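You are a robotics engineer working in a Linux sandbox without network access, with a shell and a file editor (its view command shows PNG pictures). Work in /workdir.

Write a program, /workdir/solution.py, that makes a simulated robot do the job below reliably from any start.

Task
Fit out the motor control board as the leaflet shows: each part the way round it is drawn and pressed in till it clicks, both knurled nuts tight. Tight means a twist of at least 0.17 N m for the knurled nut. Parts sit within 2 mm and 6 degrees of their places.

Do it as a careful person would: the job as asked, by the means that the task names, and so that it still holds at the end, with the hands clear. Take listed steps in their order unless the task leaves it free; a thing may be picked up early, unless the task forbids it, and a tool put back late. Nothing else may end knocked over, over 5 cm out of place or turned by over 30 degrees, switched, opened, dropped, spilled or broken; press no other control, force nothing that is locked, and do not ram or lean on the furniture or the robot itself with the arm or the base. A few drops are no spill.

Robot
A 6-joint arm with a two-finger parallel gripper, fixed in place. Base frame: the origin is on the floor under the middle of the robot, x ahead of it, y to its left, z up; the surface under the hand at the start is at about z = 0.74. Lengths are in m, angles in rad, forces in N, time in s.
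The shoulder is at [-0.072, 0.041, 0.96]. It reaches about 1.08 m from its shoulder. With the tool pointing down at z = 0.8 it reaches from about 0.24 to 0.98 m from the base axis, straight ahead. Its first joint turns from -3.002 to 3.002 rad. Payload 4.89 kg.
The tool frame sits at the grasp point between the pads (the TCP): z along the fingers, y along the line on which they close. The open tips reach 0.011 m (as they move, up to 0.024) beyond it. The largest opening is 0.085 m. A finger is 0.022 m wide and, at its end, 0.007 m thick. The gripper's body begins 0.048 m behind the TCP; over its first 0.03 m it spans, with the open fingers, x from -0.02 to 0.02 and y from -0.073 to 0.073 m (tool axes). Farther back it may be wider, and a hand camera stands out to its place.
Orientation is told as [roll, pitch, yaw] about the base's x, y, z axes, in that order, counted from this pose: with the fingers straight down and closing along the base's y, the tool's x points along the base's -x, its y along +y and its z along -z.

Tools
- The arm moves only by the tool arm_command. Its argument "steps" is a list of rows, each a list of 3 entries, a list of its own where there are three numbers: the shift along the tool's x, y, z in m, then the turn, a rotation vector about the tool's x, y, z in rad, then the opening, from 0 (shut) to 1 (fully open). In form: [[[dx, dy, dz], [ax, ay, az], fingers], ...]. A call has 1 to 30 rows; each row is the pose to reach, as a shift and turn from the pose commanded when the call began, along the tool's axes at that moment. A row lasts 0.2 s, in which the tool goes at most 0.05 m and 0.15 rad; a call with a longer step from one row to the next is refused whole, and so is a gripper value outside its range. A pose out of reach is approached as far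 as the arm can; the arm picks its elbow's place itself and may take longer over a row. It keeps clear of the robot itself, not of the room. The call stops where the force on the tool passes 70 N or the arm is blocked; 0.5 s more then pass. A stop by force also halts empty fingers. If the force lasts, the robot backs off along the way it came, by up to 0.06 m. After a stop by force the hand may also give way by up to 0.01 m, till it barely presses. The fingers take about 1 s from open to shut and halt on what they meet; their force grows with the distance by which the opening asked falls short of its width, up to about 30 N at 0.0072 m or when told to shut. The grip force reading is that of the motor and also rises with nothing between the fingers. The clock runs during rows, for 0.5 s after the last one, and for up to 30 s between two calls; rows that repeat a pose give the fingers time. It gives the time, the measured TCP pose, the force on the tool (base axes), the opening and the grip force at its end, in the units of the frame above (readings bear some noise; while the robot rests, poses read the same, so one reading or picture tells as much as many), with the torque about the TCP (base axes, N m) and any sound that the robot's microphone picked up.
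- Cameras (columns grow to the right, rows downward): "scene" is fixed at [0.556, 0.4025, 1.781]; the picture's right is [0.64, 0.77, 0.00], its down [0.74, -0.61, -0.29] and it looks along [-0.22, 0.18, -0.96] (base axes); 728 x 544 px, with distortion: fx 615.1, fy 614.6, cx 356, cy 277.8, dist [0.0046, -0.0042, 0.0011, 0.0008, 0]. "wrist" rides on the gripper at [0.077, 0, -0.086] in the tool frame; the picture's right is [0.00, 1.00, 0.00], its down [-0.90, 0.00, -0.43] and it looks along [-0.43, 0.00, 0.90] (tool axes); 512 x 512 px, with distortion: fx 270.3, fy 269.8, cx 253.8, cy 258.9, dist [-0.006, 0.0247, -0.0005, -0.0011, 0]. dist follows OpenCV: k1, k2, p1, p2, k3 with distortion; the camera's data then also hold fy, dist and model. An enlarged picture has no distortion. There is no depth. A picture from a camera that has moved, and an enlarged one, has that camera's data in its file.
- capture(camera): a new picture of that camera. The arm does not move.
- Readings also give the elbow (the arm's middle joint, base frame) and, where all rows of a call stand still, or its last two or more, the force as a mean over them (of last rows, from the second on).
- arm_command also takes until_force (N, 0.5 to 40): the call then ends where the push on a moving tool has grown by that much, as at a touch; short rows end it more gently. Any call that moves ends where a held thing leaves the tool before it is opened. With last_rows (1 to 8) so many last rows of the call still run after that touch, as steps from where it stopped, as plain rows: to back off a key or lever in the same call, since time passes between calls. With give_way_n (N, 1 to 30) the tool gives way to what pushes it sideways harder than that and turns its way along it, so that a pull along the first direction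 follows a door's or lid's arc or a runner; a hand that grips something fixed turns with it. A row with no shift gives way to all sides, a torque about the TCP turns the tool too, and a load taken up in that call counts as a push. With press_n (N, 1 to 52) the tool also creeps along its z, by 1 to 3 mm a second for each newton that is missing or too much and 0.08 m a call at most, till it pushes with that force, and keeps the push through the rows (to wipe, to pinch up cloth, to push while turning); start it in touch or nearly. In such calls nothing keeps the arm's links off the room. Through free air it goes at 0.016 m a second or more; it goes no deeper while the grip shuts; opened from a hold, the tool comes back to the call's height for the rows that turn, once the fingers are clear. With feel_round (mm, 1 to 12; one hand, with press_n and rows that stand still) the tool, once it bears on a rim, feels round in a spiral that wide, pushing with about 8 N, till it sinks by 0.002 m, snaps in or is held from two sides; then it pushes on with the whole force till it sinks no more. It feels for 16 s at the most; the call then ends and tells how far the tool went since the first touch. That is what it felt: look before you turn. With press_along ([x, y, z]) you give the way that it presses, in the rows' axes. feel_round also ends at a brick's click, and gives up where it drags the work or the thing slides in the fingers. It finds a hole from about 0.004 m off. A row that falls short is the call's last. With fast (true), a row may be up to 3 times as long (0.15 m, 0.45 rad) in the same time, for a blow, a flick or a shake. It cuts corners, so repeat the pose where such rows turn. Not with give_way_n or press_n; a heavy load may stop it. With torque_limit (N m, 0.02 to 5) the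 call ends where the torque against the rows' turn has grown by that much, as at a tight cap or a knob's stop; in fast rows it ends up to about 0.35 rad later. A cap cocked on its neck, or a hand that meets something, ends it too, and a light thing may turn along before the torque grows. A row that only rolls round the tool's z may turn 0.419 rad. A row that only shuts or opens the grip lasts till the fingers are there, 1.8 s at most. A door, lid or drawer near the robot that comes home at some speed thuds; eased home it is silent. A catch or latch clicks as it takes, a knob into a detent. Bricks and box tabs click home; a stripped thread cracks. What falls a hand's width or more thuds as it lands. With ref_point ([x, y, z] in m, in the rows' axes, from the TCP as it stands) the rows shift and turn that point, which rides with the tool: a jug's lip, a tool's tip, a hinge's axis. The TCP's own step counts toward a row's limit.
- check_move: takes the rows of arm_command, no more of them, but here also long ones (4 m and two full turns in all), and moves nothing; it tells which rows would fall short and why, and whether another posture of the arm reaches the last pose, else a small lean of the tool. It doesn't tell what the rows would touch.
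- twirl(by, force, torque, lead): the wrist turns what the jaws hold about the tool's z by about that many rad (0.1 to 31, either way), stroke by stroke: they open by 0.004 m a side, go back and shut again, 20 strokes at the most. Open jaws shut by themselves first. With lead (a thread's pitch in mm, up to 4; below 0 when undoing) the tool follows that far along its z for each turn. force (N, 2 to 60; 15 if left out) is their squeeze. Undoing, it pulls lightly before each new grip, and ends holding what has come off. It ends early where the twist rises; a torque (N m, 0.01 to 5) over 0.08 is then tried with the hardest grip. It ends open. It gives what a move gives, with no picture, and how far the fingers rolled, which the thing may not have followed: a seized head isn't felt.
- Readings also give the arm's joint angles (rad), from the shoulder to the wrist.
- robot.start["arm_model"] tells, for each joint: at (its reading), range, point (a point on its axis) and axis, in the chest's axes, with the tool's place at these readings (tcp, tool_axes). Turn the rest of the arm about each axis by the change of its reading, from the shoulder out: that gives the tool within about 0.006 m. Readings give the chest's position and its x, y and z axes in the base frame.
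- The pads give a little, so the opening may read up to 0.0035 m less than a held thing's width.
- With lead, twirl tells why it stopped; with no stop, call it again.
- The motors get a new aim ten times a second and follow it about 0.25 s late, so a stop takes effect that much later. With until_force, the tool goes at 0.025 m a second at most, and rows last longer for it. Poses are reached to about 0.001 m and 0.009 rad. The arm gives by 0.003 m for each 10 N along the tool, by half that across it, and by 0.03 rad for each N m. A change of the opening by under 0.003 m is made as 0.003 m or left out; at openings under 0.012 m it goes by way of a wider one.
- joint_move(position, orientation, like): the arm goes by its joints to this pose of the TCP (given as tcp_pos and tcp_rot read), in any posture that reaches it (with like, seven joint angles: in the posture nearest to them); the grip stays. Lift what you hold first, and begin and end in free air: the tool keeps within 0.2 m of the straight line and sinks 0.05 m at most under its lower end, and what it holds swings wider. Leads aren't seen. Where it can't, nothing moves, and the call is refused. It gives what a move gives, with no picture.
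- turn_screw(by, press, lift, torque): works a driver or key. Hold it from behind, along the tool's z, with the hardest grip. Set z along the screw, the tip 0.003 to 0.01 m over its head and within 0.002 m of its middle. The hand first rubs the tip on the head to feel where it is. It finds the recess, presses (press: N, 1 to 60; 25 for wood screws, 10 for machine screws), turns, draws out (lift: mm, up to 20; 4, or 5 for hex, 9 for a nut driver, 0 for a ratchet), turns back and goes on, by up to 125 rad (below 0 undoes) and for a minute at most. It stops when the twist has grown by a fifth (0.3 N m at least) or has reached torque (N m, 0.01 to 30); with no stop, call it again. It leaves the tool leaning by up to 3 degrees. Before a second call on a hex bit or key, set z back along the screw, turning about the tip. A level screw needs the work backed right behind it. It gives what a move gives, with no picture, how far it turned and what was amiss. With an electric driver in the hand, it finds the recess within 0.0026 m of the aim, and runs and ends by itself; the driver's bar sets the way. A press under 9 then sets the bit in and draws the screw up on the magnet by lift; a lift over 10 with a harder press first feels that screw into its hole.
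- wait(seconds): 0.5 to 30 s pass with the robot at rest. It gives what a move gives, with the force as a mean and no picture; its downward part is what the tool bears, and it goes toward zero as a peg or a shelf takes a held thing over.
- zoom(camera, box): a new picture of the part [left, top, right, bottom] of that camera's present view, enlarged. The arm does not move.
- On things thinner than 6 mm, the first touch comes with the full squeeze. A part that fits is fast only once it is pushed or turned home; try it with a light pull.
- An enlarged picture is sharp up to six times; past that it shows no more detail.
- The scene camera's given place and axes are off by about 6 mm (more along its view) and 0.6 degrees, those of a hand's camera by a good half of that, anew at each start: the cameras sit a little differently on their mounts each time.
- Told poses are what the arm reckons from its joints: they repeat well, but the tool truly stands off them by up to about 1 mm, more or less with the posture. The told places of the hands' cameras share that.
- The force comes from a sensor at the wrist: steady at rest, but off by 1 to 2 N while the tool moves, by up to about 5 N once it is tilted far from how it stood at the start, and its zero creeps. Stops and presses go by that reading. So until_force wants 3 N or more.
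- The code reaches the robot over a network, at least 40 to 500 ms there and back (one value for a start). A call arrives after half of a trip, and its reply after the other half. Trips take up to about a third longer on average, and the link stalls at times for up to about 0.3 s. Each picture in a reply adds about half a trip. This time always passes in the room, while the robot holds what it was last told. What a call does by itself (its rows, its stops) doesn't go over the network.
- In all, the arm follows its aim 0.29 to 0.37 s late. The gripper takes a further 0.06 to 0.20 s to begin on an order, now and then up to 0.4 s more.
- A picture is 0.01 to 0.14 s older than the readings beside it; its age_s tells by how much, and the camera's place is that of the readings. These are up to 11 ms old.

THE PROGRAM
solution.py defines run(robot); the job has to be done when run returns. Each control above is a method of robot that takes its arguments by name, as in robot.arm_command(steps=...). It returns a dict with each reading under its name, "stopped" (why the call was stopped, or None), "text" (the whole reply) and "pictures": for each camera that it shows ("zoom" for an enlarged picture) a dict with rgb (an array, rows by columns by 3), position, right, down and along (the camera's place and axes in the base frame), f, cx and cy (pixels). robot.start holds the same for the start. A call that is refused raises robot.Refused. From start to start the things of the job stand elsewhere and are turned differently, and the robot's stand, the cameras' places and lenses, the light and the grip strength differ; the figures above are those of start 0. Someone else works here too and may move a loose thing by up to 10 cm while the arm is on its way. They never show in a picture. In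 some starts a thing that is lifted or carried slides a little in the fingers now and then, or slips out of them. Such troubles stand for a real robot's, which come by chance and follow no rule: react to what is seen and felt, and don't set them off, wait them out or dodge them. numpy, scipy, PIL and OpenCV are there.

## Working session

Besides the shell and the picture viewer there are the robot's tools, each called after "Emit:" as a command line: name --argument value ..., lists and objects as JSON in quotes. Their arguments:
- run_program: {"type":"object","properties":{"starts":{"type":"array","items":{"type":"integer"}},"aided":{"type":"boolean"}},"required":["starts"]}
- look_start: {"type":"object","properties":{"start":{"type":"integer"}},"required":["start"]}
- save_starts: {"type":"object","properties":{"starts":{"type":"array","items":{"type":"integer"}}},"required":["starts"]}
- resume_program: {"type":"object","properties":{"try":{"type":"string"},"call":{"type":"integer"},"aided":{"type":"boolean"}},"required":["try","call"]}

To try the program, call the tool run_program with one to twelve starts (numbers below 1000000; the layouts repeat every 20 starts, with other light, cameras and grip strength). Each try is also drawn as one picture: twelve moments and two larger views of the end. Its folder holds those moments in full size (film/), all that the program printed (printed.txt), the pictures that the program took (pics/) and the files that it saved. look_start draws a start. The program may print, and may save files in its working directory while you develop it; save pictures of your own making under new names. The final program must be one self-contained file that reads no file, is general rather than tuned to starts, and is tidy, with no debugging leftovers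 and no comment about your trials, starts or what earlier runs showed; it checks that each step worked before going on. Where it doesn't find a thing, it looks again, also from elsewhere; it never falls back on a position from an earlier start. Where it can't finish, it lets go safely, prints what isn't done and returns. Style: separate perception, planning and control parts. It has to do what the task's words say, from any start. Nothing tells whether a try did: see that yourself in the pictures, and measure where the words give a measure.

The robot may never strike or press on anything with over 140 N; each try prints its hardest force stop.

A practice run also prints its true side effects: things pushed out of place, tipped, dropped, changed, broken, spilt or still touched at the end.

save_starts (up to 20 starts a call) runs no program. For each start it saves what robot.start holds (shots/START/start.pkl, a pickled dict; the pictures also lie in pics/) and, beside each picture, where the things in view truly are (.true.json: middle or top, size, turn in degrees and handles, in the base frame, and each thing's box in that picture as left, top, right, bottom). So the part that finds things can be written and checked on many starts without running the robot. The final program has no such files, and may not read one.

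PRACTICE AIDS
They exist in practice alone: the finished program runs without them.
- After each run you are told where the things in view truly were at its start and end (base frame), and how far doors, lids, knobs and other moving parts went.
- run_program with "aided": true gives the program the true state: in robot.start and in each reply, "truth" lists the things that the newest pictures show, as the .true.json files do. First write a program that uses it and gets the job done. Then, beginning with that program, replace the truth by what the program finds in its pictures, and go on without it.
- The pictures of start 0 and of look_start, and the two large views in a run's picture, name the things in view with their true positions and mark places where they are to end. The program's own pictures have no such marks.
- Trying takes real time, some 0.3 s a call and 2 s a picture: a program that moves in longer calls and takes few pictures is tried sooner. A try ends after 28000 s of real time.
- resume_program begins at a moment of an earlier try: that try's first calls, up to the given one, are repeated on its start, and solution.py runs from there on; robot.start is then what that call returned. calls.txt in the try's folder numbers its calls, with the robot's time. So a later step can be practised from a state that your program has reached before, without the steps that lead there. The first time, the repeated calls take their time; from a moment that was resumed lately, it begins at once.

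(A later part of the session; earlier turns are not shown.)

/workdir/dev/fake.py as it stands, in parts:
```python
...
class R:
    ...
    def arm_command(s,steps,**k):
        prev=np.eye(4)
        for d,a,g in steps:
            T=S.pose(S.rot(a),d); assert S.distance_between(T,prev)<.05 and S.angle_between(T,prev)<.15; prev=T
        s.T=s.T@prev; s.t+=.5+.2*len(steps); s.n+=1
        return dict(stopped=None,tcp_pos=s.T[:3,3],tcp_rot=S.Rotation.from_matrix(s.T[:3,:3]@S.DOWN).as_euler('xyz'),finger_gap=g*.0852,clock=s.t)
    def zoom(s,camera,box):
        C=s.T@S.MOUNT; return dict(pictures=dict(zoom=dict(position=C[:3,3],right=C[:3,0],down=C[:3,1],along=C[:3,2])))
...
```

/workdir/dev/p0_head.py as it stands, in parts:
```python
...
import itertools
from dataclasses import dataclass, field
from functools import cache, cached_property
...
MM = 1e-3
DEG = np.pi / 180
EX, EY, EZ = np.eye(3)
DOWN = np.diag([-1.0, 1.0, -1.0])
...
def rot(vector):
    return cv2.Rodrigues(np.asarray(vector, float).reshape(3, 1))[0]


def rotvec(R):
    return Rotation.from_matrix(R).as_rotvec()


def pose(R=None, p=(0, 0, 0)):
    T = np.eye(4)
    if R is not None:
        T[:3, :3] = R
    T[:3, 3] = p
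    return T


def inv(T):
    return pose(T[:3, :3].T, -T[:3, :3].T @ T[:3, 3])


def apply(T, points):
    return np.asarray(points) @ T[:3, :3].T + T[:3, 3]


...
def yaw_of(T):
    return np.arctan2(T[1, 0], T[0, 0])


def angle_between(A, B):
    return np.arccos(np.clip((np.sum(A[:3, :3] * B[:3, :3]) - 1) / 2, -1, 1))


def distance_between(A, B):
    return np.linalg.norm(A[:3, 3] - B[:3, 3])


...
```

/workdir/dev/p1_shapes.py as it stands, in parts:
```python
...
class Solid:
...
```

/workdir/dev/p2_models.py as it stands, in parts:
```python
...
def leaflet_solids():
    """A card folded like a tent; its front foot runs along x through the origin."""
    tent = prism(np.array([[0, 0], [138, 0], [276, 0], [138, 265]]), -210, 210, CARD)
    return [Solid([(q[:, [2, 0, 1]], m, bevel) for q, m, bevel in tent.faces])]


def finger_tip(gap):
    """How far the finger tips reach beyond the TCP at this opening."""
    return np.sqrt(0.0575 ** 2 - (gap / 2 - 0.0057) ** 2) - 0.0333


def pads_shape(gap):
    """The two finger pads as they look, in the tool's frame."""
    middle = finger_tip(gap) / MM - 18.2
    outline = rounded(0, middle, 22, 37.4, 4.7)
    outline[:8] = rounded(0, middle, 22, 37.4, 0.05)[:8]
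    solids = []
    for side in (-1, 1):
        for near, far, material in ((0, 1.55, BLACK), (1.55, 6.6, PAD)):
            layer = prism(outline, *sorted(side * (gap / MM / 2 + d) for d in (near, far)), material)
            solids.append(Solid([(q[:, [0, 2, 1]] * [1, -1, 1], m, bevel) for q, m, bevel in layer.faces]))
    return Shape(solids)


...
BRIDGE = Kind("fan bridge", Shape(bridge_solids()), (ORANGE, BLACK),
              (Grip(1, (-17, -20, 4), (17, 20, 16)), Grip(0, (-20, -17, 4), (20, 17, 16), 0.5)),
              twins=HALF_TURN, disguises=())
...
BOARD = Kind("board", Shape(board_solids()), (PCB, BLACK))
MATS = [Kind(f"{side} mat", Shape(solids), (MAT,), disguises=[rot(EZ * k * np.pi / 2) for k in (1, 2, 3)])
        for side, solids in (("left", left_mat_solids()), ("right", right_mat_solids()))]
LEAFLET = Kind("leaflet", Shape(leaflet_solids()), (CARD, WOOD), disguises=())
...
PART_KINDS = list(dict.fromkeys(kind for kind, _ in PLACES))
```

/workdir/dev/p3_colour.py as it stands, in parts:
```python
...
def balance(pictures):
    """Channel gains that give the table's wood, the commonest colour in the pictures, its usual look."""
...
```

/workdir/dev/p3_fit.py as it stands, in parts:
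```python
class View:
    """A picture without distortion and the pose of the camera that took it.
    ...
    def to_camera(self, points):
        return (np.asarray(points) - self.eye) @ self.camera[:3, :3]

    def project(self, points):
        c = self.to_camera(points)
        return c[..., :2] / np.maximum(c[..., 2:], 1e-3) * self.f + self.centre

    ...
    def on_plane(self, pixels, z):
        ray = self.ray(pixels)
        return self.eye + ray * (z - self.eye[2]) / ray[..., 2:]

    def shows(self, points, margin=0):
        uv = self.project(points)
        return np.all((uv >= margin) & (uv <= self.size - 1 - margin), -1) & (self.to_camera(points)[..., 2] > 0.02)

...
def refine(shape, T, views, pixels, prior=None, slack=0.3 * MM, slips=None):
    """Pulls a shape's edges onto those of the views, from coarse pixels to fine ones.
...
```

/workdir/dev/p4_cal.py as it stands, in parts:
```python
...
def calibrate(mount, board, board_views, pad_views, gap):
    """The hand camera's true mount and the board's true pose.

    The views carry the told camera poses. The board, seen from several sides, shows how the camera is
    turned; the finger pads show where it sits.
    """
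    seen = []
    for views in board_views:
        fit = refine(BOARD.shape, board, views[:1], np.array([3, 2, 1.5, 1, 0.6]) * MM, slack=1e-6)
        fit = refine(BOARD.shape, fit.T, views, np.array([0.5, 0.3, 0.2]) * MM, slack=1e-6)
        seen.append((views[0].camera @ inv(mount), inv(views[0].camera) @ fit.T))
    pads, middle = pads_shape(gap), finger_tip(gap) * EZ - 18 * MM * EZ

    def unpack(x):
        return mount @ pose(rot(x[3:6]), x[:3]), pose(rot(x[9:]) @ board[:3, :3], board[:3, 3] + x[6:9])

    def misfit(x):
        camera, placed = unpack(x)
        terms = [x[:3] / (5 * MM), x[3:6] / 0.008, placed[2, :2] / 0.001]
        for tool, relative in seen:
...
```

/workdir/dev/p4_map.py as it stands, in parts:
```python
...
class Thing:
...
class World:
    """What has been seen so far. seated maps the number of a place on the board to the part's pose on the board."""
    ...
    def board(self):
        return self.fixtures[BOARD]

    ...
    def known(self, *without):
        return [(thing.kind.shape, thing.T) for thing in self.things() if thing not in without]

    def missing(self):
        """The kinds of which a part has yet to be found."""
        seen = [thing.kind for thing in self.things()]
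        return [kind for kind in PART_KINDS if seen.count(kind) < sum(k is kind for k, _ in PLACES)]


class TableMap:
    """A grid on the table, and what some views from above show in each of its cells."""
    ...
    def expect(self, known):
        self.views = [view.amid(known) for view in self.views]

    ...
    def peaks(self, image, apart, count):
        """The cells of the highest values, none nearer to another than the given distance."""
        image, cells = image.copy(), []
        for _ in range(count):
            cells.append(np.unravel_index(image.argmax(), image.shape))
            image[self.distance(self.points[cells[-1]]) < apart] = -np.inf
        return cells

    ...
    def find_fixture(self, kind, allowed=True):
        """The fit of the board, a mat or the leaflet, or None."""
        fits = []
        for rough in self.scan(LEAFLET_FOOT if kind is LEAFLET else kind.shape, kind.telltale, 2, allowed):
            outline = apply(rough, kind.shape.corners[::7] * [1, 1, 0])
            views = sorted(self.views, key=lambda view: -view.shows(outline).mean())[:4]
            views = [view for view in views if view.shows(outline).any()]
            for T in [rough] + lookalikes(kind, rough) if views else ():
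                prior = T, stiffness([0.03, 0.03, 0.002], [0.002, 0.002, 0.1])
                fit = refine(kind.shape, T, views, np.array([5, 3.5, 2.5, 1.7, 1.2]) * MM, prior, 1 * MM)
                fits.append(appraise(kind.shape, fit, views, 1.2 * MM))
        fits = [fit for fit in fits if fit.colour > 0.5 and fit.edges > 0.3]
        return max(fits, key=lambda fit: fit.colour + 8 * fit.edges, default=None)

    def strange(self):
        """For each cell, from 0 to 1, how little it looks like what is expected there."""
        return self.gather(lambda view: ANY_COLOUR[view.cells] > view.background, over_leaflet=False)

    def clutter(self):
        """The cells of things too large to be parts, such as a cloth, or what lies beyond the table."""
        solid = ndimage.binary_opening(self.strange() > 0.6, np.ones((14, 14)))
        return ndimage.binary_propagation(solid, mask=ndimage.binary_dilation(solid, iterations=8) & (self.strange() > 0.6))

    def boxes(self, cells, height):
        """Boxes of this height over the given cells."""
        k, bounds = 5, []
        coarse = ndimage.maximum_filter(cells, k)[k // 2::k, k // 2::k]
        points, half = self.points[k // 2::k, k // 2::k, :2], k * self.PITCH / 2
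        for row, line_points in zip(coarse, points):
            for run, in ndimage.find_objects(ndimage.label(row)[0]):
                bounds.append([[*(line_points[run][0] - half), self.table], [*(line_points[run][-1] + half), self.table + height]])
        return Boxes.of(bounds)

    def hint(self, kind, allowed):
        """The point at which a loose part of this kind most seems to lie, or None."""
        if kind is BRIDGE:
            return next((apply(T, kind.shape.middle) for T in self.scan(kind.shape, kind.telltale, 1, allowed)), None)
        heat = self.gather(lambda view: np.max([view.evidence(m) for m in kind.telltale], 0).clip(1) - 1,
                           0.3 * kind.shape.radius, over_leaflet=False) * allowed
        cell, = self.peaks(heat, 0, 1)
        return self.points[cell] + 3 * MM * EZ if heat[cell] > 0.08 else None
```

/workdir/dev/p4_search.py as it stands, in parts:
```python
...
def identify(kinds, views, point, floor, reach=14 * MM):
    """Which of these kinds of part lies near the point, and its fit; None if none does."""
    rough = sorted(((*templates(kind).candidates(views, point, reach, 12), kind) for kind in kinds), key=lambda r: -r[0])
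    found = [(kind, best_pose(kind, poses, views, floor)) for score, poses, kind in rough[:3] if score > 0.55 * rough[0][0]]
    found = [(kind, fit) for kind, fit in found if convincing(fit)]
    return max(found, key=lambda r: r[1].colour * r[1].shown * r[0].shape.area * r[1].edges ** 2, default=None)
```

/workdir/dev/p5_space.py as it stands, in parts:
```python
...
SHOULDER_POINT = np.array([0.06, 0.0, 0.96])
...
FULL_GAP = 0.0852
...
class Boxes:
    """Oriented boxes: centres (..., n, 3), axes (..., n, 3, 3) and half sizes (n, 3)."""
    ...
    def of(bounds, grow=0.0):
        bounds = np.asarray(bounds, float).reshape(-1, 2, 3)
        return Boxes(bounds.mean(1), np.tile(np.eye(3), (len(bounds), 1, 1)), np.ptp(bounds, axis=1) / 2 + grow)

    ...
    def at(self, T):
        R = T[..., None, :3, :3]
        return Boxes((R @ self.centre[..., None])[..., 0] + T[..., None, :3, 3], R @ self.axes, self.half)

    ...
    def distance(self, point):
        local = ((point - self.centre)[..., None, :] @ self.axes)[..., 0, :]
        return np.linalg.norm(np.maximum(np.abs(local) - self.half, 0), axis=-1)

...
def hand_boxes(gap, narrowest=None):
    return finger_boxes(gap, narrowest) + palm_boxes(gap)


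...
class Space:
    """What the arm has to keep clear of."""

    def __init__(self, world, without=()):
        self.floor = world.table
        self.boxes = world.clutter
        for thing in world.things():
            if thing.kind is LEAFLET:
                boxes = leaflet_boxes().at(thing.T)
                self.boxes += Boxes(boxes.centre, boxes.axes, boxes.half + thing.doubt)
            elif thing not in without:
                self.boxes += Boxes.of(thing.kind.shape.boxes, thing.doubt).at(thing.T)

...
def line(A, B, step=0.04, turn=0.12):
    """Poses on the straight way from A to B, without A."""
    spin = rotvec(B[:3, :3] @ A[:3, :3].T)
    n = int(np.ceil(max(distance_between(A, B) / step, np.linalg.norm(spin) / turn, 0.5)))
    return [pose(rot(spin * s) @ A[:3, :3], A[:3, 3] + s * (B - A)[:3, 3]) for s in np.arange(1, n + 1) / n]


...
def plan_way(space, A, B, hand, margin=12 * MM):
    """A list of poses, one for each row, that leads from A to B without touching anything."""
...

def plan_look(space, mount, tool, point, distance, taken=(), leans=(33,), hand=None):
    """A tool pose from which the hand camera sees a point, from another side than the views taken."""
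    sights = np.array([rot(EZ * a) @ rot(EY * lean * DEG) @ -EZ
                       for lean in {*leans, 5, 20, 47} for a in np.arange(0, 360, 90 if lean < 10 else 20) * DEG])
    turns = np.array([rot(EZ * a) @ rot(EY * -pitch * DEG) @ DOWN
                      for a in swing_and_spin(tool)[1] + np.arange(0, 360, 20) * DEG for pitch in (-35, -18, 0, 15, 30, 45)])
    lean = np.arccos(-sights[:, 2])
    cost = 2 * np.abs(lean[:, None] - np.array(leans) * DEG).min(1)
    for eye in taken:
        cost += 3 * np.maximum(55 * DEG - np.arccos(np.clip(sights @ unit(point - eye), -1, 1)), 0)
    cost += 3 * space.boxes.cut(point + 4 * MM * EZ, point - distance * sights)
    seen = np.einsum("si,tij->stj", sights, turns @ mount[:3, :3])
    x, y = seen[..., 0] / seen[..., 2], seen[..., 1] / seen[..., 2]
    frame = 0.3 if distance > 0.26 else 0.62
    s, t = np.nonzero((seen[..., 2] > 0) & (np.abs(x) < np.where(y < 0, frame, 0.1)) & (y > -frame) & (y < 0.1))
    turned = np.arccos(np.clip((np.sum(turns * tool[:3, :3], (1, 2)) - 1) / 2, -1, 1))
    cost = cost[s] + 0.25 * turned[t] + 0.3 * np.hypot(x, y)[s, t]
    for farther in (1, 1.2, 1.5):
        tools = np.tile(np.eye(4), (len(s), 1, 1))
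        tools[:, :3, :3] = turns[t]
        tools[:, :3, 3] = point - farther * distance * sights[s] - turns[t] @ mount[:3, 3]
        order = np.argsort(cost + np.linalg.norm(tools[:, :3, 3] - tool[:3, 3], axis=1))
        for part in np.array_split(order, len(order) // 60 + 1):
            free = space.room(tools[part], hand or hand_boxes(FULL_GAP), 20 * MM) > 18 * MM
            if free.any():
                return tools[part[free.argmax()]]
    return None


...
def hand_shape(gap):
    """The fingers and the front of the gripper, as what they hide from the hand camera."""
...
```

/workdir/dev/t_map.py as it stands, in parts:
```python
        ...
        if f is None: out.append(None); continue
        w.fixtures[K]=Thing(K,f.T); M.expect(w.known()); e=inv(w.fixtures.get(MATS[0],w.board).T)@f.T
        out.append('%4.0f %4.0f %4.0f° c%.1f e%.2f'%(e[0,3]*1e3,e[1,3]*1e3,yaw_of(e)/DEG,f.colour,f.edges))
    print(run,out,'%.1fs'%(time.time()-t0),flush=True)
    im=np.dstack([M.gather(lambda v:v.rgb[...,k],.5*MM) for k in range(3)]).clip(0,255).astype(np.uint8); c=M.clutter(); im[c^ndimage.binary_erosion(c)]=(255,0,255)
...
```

View /tmp/a0.png

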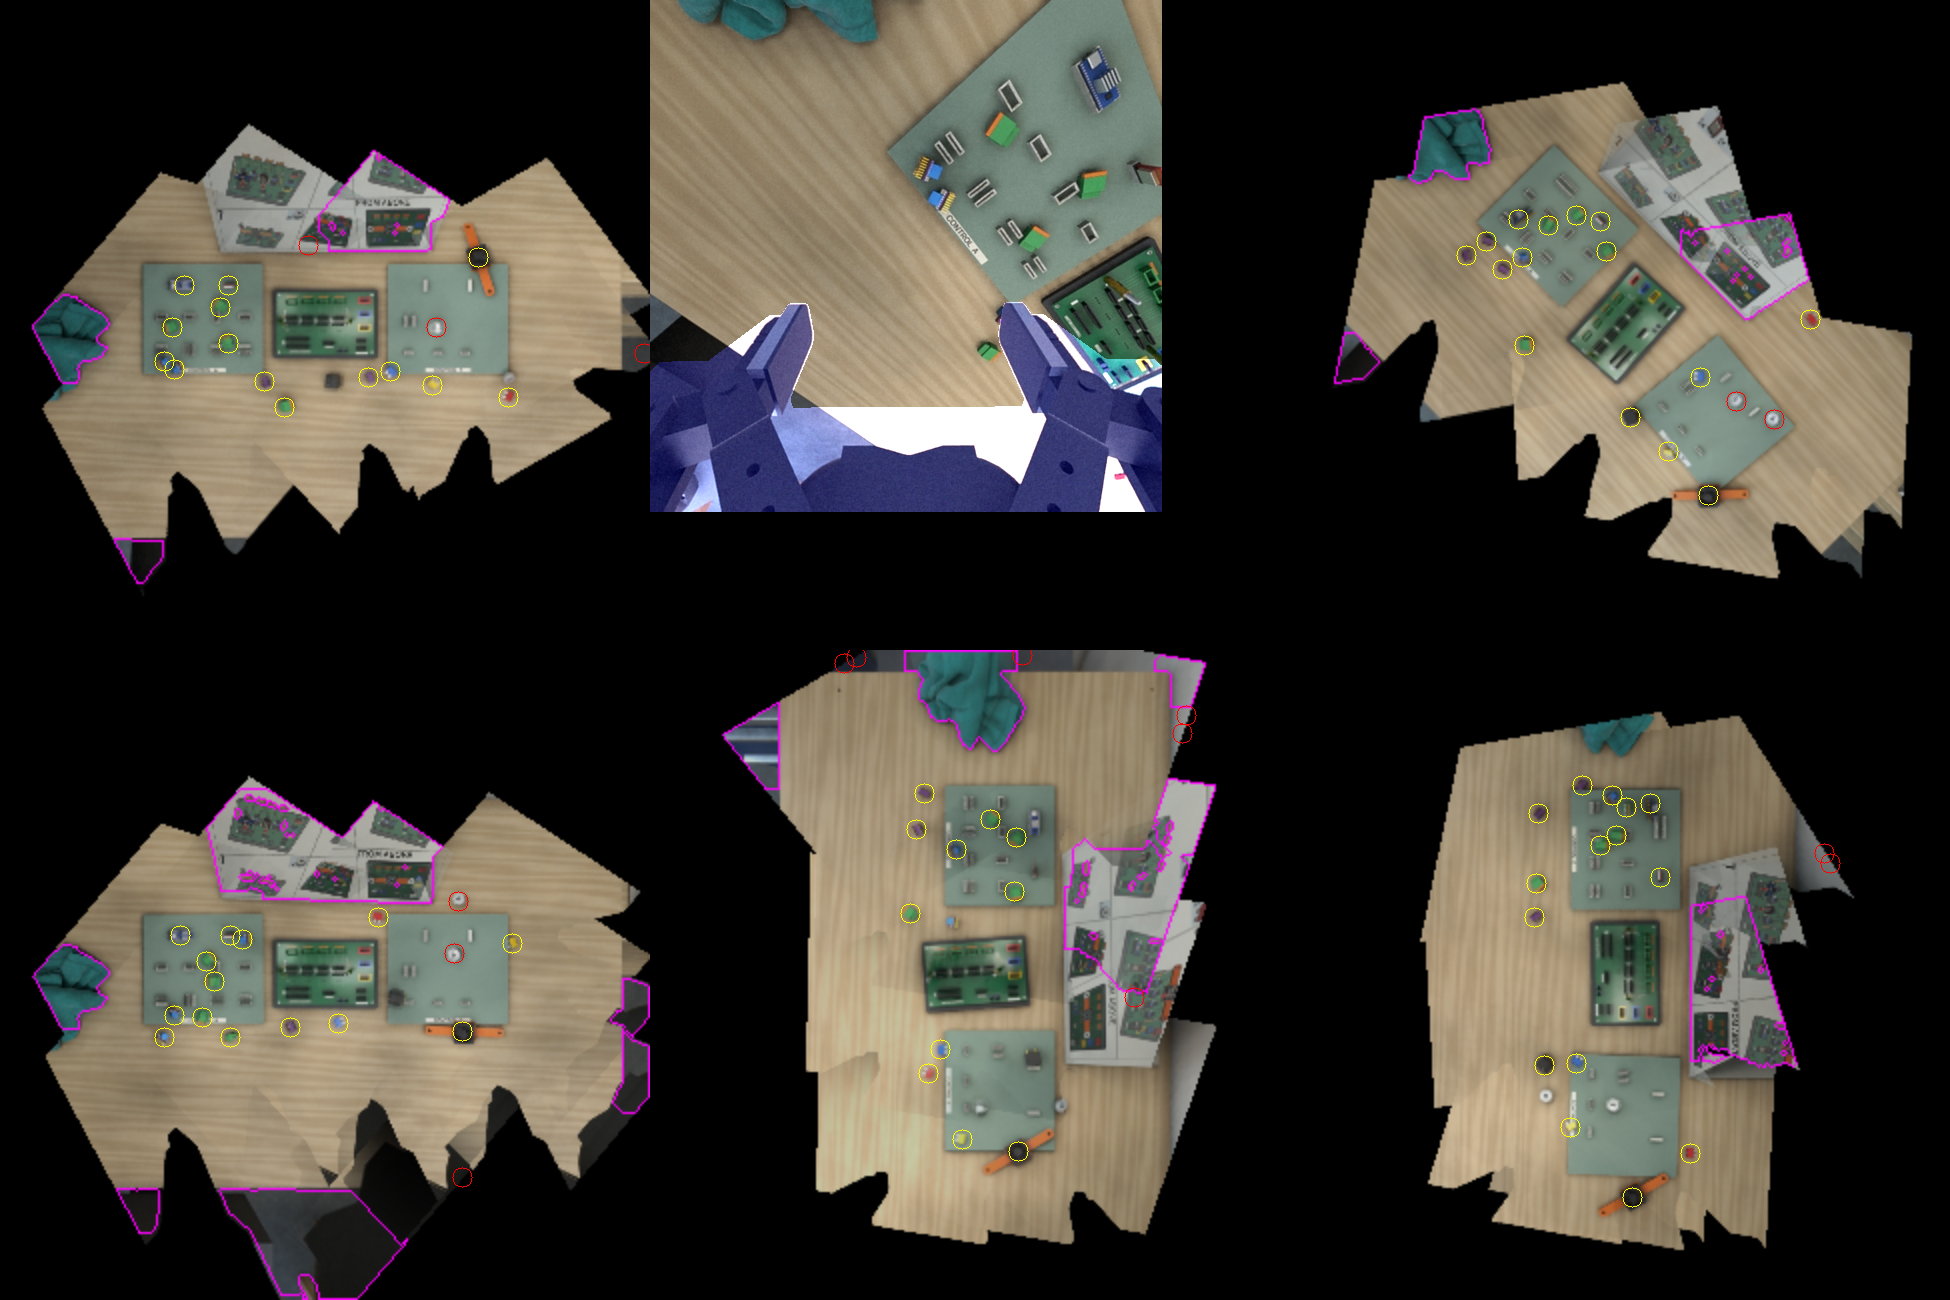

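```bash
cd /workdir/dev; python3 - <<'E'
s=open('p2_models.py').read()
a=s.index('    tent = prism'); b=s.index('def finger_tip')
s=s[:a]+'''    def at(x, up, side):
        return x, 138 + side * 138 * (1 - up), 265 * up

    xs, ups = np.linspace(-210, 210, 7), np.linspace(0, 1, 6)
    quads = [[at(a, c, -1), at(b, c, -1), at(b, d, -1), at(a, d, -1)]
             for a, b in zip(xs, xs[1:]) for c, d in zip(ups, ups[1:])]
    quads += [[at(210 * s, c, -s), at(210 * s, c, s), at(210 * s, d, s), at(210 * s, d, -s)]
              for s in (-1, 1) for c, d in zip(ups, 0.999 * ups[1:])]
    return [Solid([(np.array(quad), CARD, 0.0) for quad in quads])]


'''+s[b:]
open('p2_models.py','w').write(s)
s=open('p4_map.py').read()
s=s.replace("kind.shape.corners[::7] * [1, 1, 0]","kind.shape.corners * [1, 1, 0]").replace("self.points[cell] + 3 * MM * EZ","self.points[cell] + 5 * MM * EZ")
s=s.replace('''    def boxes(self''','''    def table_top(self):
        """The cells that lie on the table: those amid cells that look as expected."""
        plain = ndimage.binary_opening(self.seen & (self.strange() < 0.3), np.ones((4, 4)))
        return ndimage.binary_fill_holes(ndimage.binary_closing(plain, np.ones((9, 9))))

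    def near(self, things, margin):
        """The cells within a margin of the things' outlines."""
        cells = np.zeros(self.seen.shape, bool)
        for thing in things:
            local, shape = apply(inv(thing.T), self.points)[..., :2], thing.kind.shape
            cells |= np.linalg.norm(local - local.clip(shape.low[:2], shape.high[:2]), axis=-1) <= margin
        return cells

    def boxes(self''')
open('p4_map.py','w').write(s)
s=open('p5_space.py').read()
s=s.replace('''    def __init__(self, world, without=()):
        self.floor = world.table
''','''    def __init__(self, world, without=(), headroom=0.0):
        self.floor = world.table + headroom
''')
s=s.replace('''    frame = 0.3 if distance > 0.26 else 0.62
    s, t = np.nonzero((seen[..., 2] > 0) & (np.abs(x) < np.where(y < 0, frame, 0.1)) & (y > -frame) & (y < 0.1))
''','''    y = y + 0.3
    s, t = np.nonzero((seen[..., 2] > 0) & (np.abs(x) < np.where(y < 0.3, frame, 0.1)) & (np.abs(y) < np.minimum(frame, 0.36)))
''').replace("taken=(), leans=(33,), hand=None):","taken, leans, frame, hand):").replace("hand or hand_boxes(FULL_GAP)","hand")
s=s.replace('''from another side than the views taken."""''','''from another side than the views taken.

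    leans are the wanted angles of the sight from the vertical; frame is how far the point may lie from the
    middle of the part of the picture that the fingers leave free.
    """''')
s=s.replace("0.3 * np.hypot(x, y)[s, t]","0.3 * np.hypot(x, y)[s, t]")
open('p5_space.py','w').write(s)
E
cat > p7_arm.py <<'E'


# ======================================================================================
# Control: the arm, the cameras and the order of the work.
# ======================================================================================

MOUNT = pose(rot(EY * -0.4453) @ rot(EZ * np.pi / 2), (0.077, 0, -0.087))


class Trouble(Exception):
    """A step did not go as it should; the caller tries it another way."""


class Arm:
    """Moves the tool along lists of poses and keeps track of where it is."""

    def __init__(self, robot):
        self.robot, self.reading = robot, robot.start
        self.tool, self.opening = self.measured(), FULL_GAP
        self.load = Boxes.of([])
        self.clicks = 0

    def measured(self):
        return pose(Rotation.from_euler("xyz", self.reading["tcp_rot"]).as_matrix() @ DOWN, self.reading["tcp_pos"])

    @property
    def gap(self):
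        return self.reading["finger_gap"]

    @property
    def force(self):
        return np.array(self.reading["contact_force"])

    def boxes(self):
        return hand_boxes(self.gap) + self.load

    def note(self, reading):
        self.reading = reading
        return reading["stopped"]

    def follow(self, poses, **options):
        """Runs through the poses; returns why the robot stopped early, or None."""
        for first in range(0, len(poses), 30):
            part = poses[first:first + 30]
            local = inv(self.tool) @ np.array(part)
            steps = [[T[:3, 3].tolist(), rotvec(T[:3, :3]).tolist(), self.opening / FULL_GAP] for T in local]
            stopped = self.note(self.robot.arm_command(steps=steps, **options))
            astray = distance_between(self.measured(), part[-1]) > 4 * MM or angle_between(self.measured(), part[-1]) > 0.03
            self.tool = self.measured() if stopped or astray else part[-1]
            if stopped or astray:
                return stopped or "the arm fell short"
        return None

    def glide(self, target, step=0.02, settle=1, **options):
        return self.follow(line(self.tool, target, step) + [target] * settle, **options)

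    def set_gap(self, opening):
        self.opening = min(max(opening, 0.0), FULL_GAP)
        self.follow([self.tool] * 3)

    def travel(self, space, target):
        """Goes to a pose on a way that is clear."""
        way = plan_way(space, self.tool, target, self.boxes())
        if way is None:
            raise Trouble("no clear way")
        stopped = self.follow(way + [target])
        if stopped:
            raise Trouble(stopped)


@dataclass
class Shot:
    rgb: np.ndarray
    tool: np.ndarray
    lens: tuple
    gap: float


def camera_pose(picture):
    U, _, V = np.linalg.svd(np.c_[picture["right"], picture["down"], picture["along"]])
    return pose(U @ V, picture["position"])


class Eyes:
    """Takes pictures, and brings the hand camera to where it sees a point."""

    def __init__(self, robot, arm, world):
        self.robot, self.arm, self.world = robot, arm, world
        self.mount, self.gains = MOUNT, None
        picture = robot.start["pictures"]["wrist"]
        self.lens, self.width = (picture["f"], picture["cx"], picture["cy"]), len(picture["rgb"])

    def scene(self):
        picture = self.robot.capture(camera="scene")["pictures"]["scene"]
        rgb = picture["rgb"]
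        return View(rgb * balance([rgb]), camera_pose(picture), picture["f"], picture["cx"], picture["cy"])

    def shoot(self, point, radius):
        """An enlarged picture of what lies within a radius of a point."""
        view = View(np.zeros((1, 1, 3)), self.arm.tool @ self.mount, *self.lens)
        half = int(np.clip(radius * view.f / view.to_camera(point)[2], self.width / 12 + 1, self.width / 2))
        middle = np.clip(np.round(view.project(point)), half, self.width - half).astype(int)
        box = np.r_[middle - half, middle + half].tolist()
        picture = self.robot.zoom(camera="wrist", box=box)["pictures"]["zoom"]
        self.arm.tool = camera_pose(picture) @ inv(MOUNT)
        return Shot(picture["rgb"], self.arm.tool, (picture["f"], picture["cx"], picture["cy"]), self.arm.gap)

    def view(self, shot, known=(), mount=None):
        gap = round(shot.gap, 3)
        return View(shot.rgb * self.gains, shot.tool @ (self.mount if mount is None else mount), *shot.lens,
                    [(hand_shape(gap), shot.tool), (pads_shape(gap), shot.tool)], known)

    def look(self, point, radius, distance, count=1, lean=33, headroom=0.035, taken=()):
        """Shots of a point from up to so many sides."""
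        space, shots = Space(self.world, headroom=headroom), []
        eyes = [apply(shot.tool, self.mount[:3, 3]) for shot in taken]
        frame = max(0.12, 0.75 - 1.3 * radius / distance)
        for _ in range(count + 2):
            tool = plan_look(space, self.mount, self.arm.tool, point, distance, eyes, (lean,), frame, self.arm.boxes())
            if tool is None or len(shots) == count:
                break
            eyes.append(apply(tool, self.mount[:3, 3]))
            with suppress(Trouble):
                self.arm.travel(space, tool)
                shots.append(self.shoot(point, radius))
        return shots
E
cat > p8_survey.py <<'E'


class Survey:
    """Finds the fixtures and the loose parts, and keeps the world up to date."""
    ABOVE_ALL = 0.29

    def __init__(self, arm, eyes, world):
        self.arm, self.eyes, self.world = arm, eyes, world
        self.shots, self.map = [], None

    def find_fixtures(self):
        world = self.world
        self._glimpse()
        for margin in (0.15, 0.17, 0.25):
            self._fly_over(margin)
            self.eyes.gains = balance([shot.rgb for shot in self.shots])
            self._place_fixtures(BOARD, *MATS, LEAFLET)
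            if len(world.fixtures) == 4 and not self._unseen(0.1).any():
                break
        if BOARD not in world.fixtures or LEAFLET not in world.fixtures:
            raise Trouble("the board and its leaflet were not found")
        self._calibrate()
        self._place_fixtures(*MATS, LEAFLET)

    def _glimpse(self):
        """Finds board and mats roughly with the scene camera, swinging the arm aside if it hides them."""
        start = self.arm.tool
        for swing in (-35, 35, -70, 70, None):
            view = self.eyes.scene()
            self.map = TableMap([view], view.on_plane(view.centre, self.world.table), 0.75, self.world.table)
            self._fit_fixtures(BOARD, *MATS)
            if BOARD in self.world.fixtures:
                return
            if swing is None:
                raise Trouble("the board was not found")
            with suppress(Trouble):
                aside = pose(p=SHOULDER_POINT) @ pose(rot(EZ * swing * DEG)) @ pose(p=-SHOULDER_POINT) @ start
                self.arm.travel(Space(self.world, headroom=self.ABOVE_ALL), aside)

    def _fit_fixtures(self, *kinds):
        world = self.world
        for kind in kinds:
            self.map.expect(world.known(*[world.fixtures.get(other) for other in kinds[kinds.index(kind):]]))
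            allowed = self.map.distance(world.board.T[:3, 3]) < 0.28 if kind is LEAFLET else True
            fit = self.map.find_fixture(kind, allowed)
            if fit:
                world.fixtures[kind] = Thing(kind, fit.T, 8 * MM if kind is LEAFLET else 0.0)
        self.map.expect(world.known())

    def _place_fixtures(self, *kinds):
        world = self.world
        self.map = TableMap([self.eyes.view(shot) for shot in self.shots], world.board.T[:3, 3], 0.72, world.table)
        self._fit_fixtures(*kinds)
        world.clutter = self.map.boxes(self.map.clutter() & ~self.map.near(self._work_things(), 0.02), 0.07)

    def _work_things(self):
        return [thing for kind, thing in self.world.fixtures.items() if kind is not LEAFLET]

    def _unseen(self, margin):
        """The cells round the work that no shot has shown from above."""
        cells = self.map.near(self._work_things(), margin) & (self.map.distance(SHOULDER_POINT) < 1.08)
        for shot in self.shots:
            view = View(shot.rgb, shot.tool @ self.eyes.mount, *shot.lens)
            cells &= ~view.shows(self.map.points, 12) | (self.map.distance(view.eye) > 0.33)
        return cells

    def _fly_over(self, margin, area=True):
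        """Takes shots from high up till the table round the work is covered."""
        centres = self.map.near(self._work_things(), margin - 0.09)
        headroom = 0.1 if LEAFLET in self.world.fixtures else self.ABOVE_ALL
        for _ in range(24):
            gain = ndimage.uniform_filter((self._unseen(margin) & area) * 1.0, int(0.32 / self.map.PITCH), mode="constant")
            gain *= centres * (1 - 0.6 * self.map.distance(self.arm.tool[:3, 3]).clip(0, 1))
            if gain.max() < 0.008:
                return
            point = self.map.points[self.map.peaks(gain, 0, 1)[0]]
            centres &= self.map.distance(point) > 0.06
            self.shots += self.eyes.look(point, 0.21, 0.42, lean=5, headroom=headroom)

    def _calibrate(self):
        eyes, arm, world = self.eyes, self.arm, self.world
        boards = eyes.look(apply(world.board.T, 0.02 * EZ), 0.115, 0.25, 4, lean=25)
        if len(boards) < 2:
            raise Trouble("the board cannot be looked at closely")
        arm.set_gap(0.05)
        arm.follow([arm.tool] * 2)
        pads = [eyes.shoot(apply(arm.tool, [0, s * (arm.gap / 2 + 3 * MM), finger_tip(arm.gap) - 18 * MM]), 28 * MM)
                for s in (-1, 1)]
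        eyes.mount, world.board.T = calibrate(MOUNT, world.board.T, [eyes.view(shot) for shot in boards],
                                              [eyes.view(shot) for shot in pads], arm.gap)
        world.table = world.board.T[2, 3]
        arm.set_gap(FULL_GAP)

    def find_parts(self, kinds, margins=(0.16, 0.16, 0.3)):
        """Looks for the missing parts of these kinds, each time afresh and farther out."""
        world = self.world
        for again, margin in enumerate(margins):
            if not set(kinds) & set(world.missing()):
                return
            if again or not self.shots:
                self.shots = []
                self._fly_over(margin)
                self._place_fixtures()
            self.map.expect(world.known())
            allowed = self.map.near(self._work_things(), margin) & self.map.table_top() & ~self.map.clutter()
            for kind in sorted(kinds, key=lambda kind: -kind.shape.area):
                misses = 0
                while kind in world.missing() and misses < 3:
                    point = self.map.hint(kind, allowed)
                    if point is None:
                        break
                    others = [other for other in world.missing() if (other is BRIDGE) == (kind is BRIDGE)]
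                    thing = self.inspect(point, others)
                    misses += thing is None
                    if thing is None or np.linalg.norm(thing.middle - point) < 10 * MM:
                        allowed &= self.map.distance(point) > 10 * MM
                    self.map.expect(world.known())

    def inspect(self, point, kinds, reach=14 * MM):
        """Looks closely at a point; the part that lies there is added to the world and returned."""
        world, shots = self.world, []
        radius = max(kind.shape.radius for kind in kinds) + reach
        for count in (3, 2):
            shots = self.eyes.look(point, radius, 0.19 if radius < 0.05 else 0.24, count, taken=shots) + shots[:1]
            found = shots and identify(kinds, [self.eyes.view(shot, world.known()) for shot in shots], point, world.table, reach)
            note("inspect", point, len(shots), found and (found[0].name, found[1]))
            if found:
                world.loose.append(Thing(found[0], found[1].T))
                return world.loose[-1]
        return None
E
sed -i 's/^from dataclasses import/from contextlib import suppress\n&/' p0_head.py
python3 - <<'E'
s=open('/workdir/dev/p4_cal.py').read()
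s=s.replace('''    for views in board_views:
        fit = refine(BOARD.shape, board, views[:1], np.array([3, 2, 1.5, 1, 0.6]) * MM, slack=1e-6)
        fit = refine(BOARD.shape, fit.T, views, np.array([0.5, 0.3, 0.2]) * MM, slack=1e-6)
        seen.append((views[0].camera @ inv(mount), inv(views[0].camera) @ fit.T))
''','''    for view in board_views:
        fit = refine(BOARD.shape, board, [view], np.array([3, 2, 1.5, 1, 0.6, 0.5, 0.3, 0.2]) * MM, slack=1e-6)
        seen.append((view.camera @ inv(mount), inv(view.camera) @ fit.T))
''')
open('/workdir/dev/p4_cal.py','w').write(s)
s=open('/workdir/dev/p2_models.py').read()
s=s.replace("def pads_shape(gap)","@cache\ndef pads_shape(gap)")
open('/workdir/dev/p2_models.py','w').write(s)
E
cat > dbg.py <<'E'


import pickle, time
np.set_printoptions(precision=1, suppress=True, linewidth=200)
DBG = dict(shots=[], arm=None)
def fmt(a):
    if isinstance(a, Fit): return 'fit(s%.2f c%.2f e%.2f sh%.2f %s tilt %.0f)' % (a.score, a.colour, a.edges, a.shown, a.T[:3, 3] * 1e3, np.arccos(np.clip(a.T[2, 2], -1, 1)) / DEG)
    if isinstance(a, np.ndarray): return str(a * 1e3)
    if isinstance(a, tuple): return ' '.join(fmt(x) for x in a)
    if isinstance(a, float): return '%.2f' % a
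    return str(a)
def note(*a):
    print('[p%d c%d t%.0f]' % (len(DBG['shots']), DBG.get('calls', 0), DBG['arm'].reading['clock'] if DBG['arm'] else 0), fmt(a), flush=True)
_shoot = Eyes.shoot
def shoot(self, point, radius):
    s = _shoot(self, point, radius); DBG['shots'].append(dict(tool=s.tool, lens=s.lens, gap=s.gap, point=point, radius=radius, world=dump_world(self.world))); return s
Eyes.shoot = shoot
ALLK = {k.name: k for k in [*PART_KINDS, BOARD, *MATS, LEAFLET]}
def dump_world(w):
    return dict(table=w.table, fixtures=[(t.kind.name, t.T.copy(), t.doubt) for t in w.fixtures.values()], loose=[(t.kind.name, t.T.copy(), t.doubt) for t in w.loose], seated=dict(w.seated), clutter=(w.clutter.centre, w.clutter.axes, w.clutter.half))
def load_world(w, d):
    w.table = d['table']; w.fixtures = {ALLK[n]: Thing(ALLK[n], T, x) for n, T, x in d['fixtures']}; w.loose = [Thing(ALLK[n], T, x) for n, T, x in d['loose']]; w.seated = dict(d['seated']); w.clutter = Boxes(*d['clutter'])
class Counted:
    def __init__(s, robot): s.r = robot; s.start = robot.start; s.Refused = robot.Refused; s.log = open('texts.txt', 'w')
    def __getattr__(s, name):
        def call(**k):
            r = getattr(s.r, name)(**k); DBG['calls'] = DBG.get('calls', 0) + 1
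            if name not in ('zoom', 'capture'): s.log.write('%d %s %s rows %d | %s\n' % (DBG['calls'], name, {a: b for a, b in k.items() if a != 'steps'}, len(k.get('steps', ())), r['text'].replace('\n', ' / '))); s.log.flush()
            return r
        return call
def save_state(eyes, world):
    pickle.dump(dict(shots=DBG['shots'], mount=eyes.mount, gains=eyes.gains, world=dump_world(world), lens=eyes.lens, spots=getattr(world, 'spots', None)), open('state.pkl', 'wb'))
E
cat > x6.py <<'E'
def run(robot):
    robot=Counted(robot); arm=Arm(robot); DBG['arm']=arm; w=World(); eyes=Eyes(robot,arm,w); sv=Survey(arm,eyes,w); t0=time.time()
    try:
        sv.find_fixtures(); note('fixtures',len(sv.shots),*[(k.name,t.T[:3,3],yaw_of(t.T)/DEG) for k,t in w.fixtures.items()])
        sv.find_parts(PART_KINDS,(.16,))
        note('missing',[k.name for k in w.missing()],time.time()-t0,time.process_time())
    finally: save_state(eyes,w)
E
echo 'p0_head p1_shapes p2_models p3_colour p3_fit p4_cal p4_search p4_map p5_space p6_grasp p7_arm p8_survey' > base.txt
./mk.sh $(cat base.txt) dbg x6; cd ..; python3 -c "import solution"; cd dev;  sed -i 's/    print(run,out/    M.table_top(); print(run,out/' t_map.py; (OMP_NUM_THREADS=1 python3 t_map.py wide 0 > /tmp/s0.txt &  OMP_NUM_THREADS=1 python3 t_map.py wide 1 > /tmp/s1.txt; wait); grep 009 /tmp/s0.txt /tmp/s1.txt | cut -c 12-26,110-
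```

```text
:009_start0 [' 90', ' 245  136    0° c1.9 e0.99'] 8.5s
:009_start15 ['.93', ' 192  134    0° c2.0 e0.99'] 7.7s
:009_start19 ['.90', ' 247  137   -2° c1.8 e0.99'] 8.3s
:009_start4 [' 87', ' 226  131    1° c1.8 e0.96'] 7.0s
:009_start7 [' 89', ' 245  129   -0° c1.8 e0.93'] 7.3s
:009_start12 ['.91', ' 238  135    2° c2.0 e0.99'] 8.1s
:009_start16 ['.84', ' 259  141    1° c1.7 e0.98'] 7.6s
:009_start2 [' 81', ' 231  133    1° c1.5 e0.92'] 8.1s
:009_start5 [' 78', ' 254  198    6° c2.0 e0.58'] 7.2s
:009_start8 [' 84', ' 247  130   -0° c1.6 e0.98'] 7.5s
```

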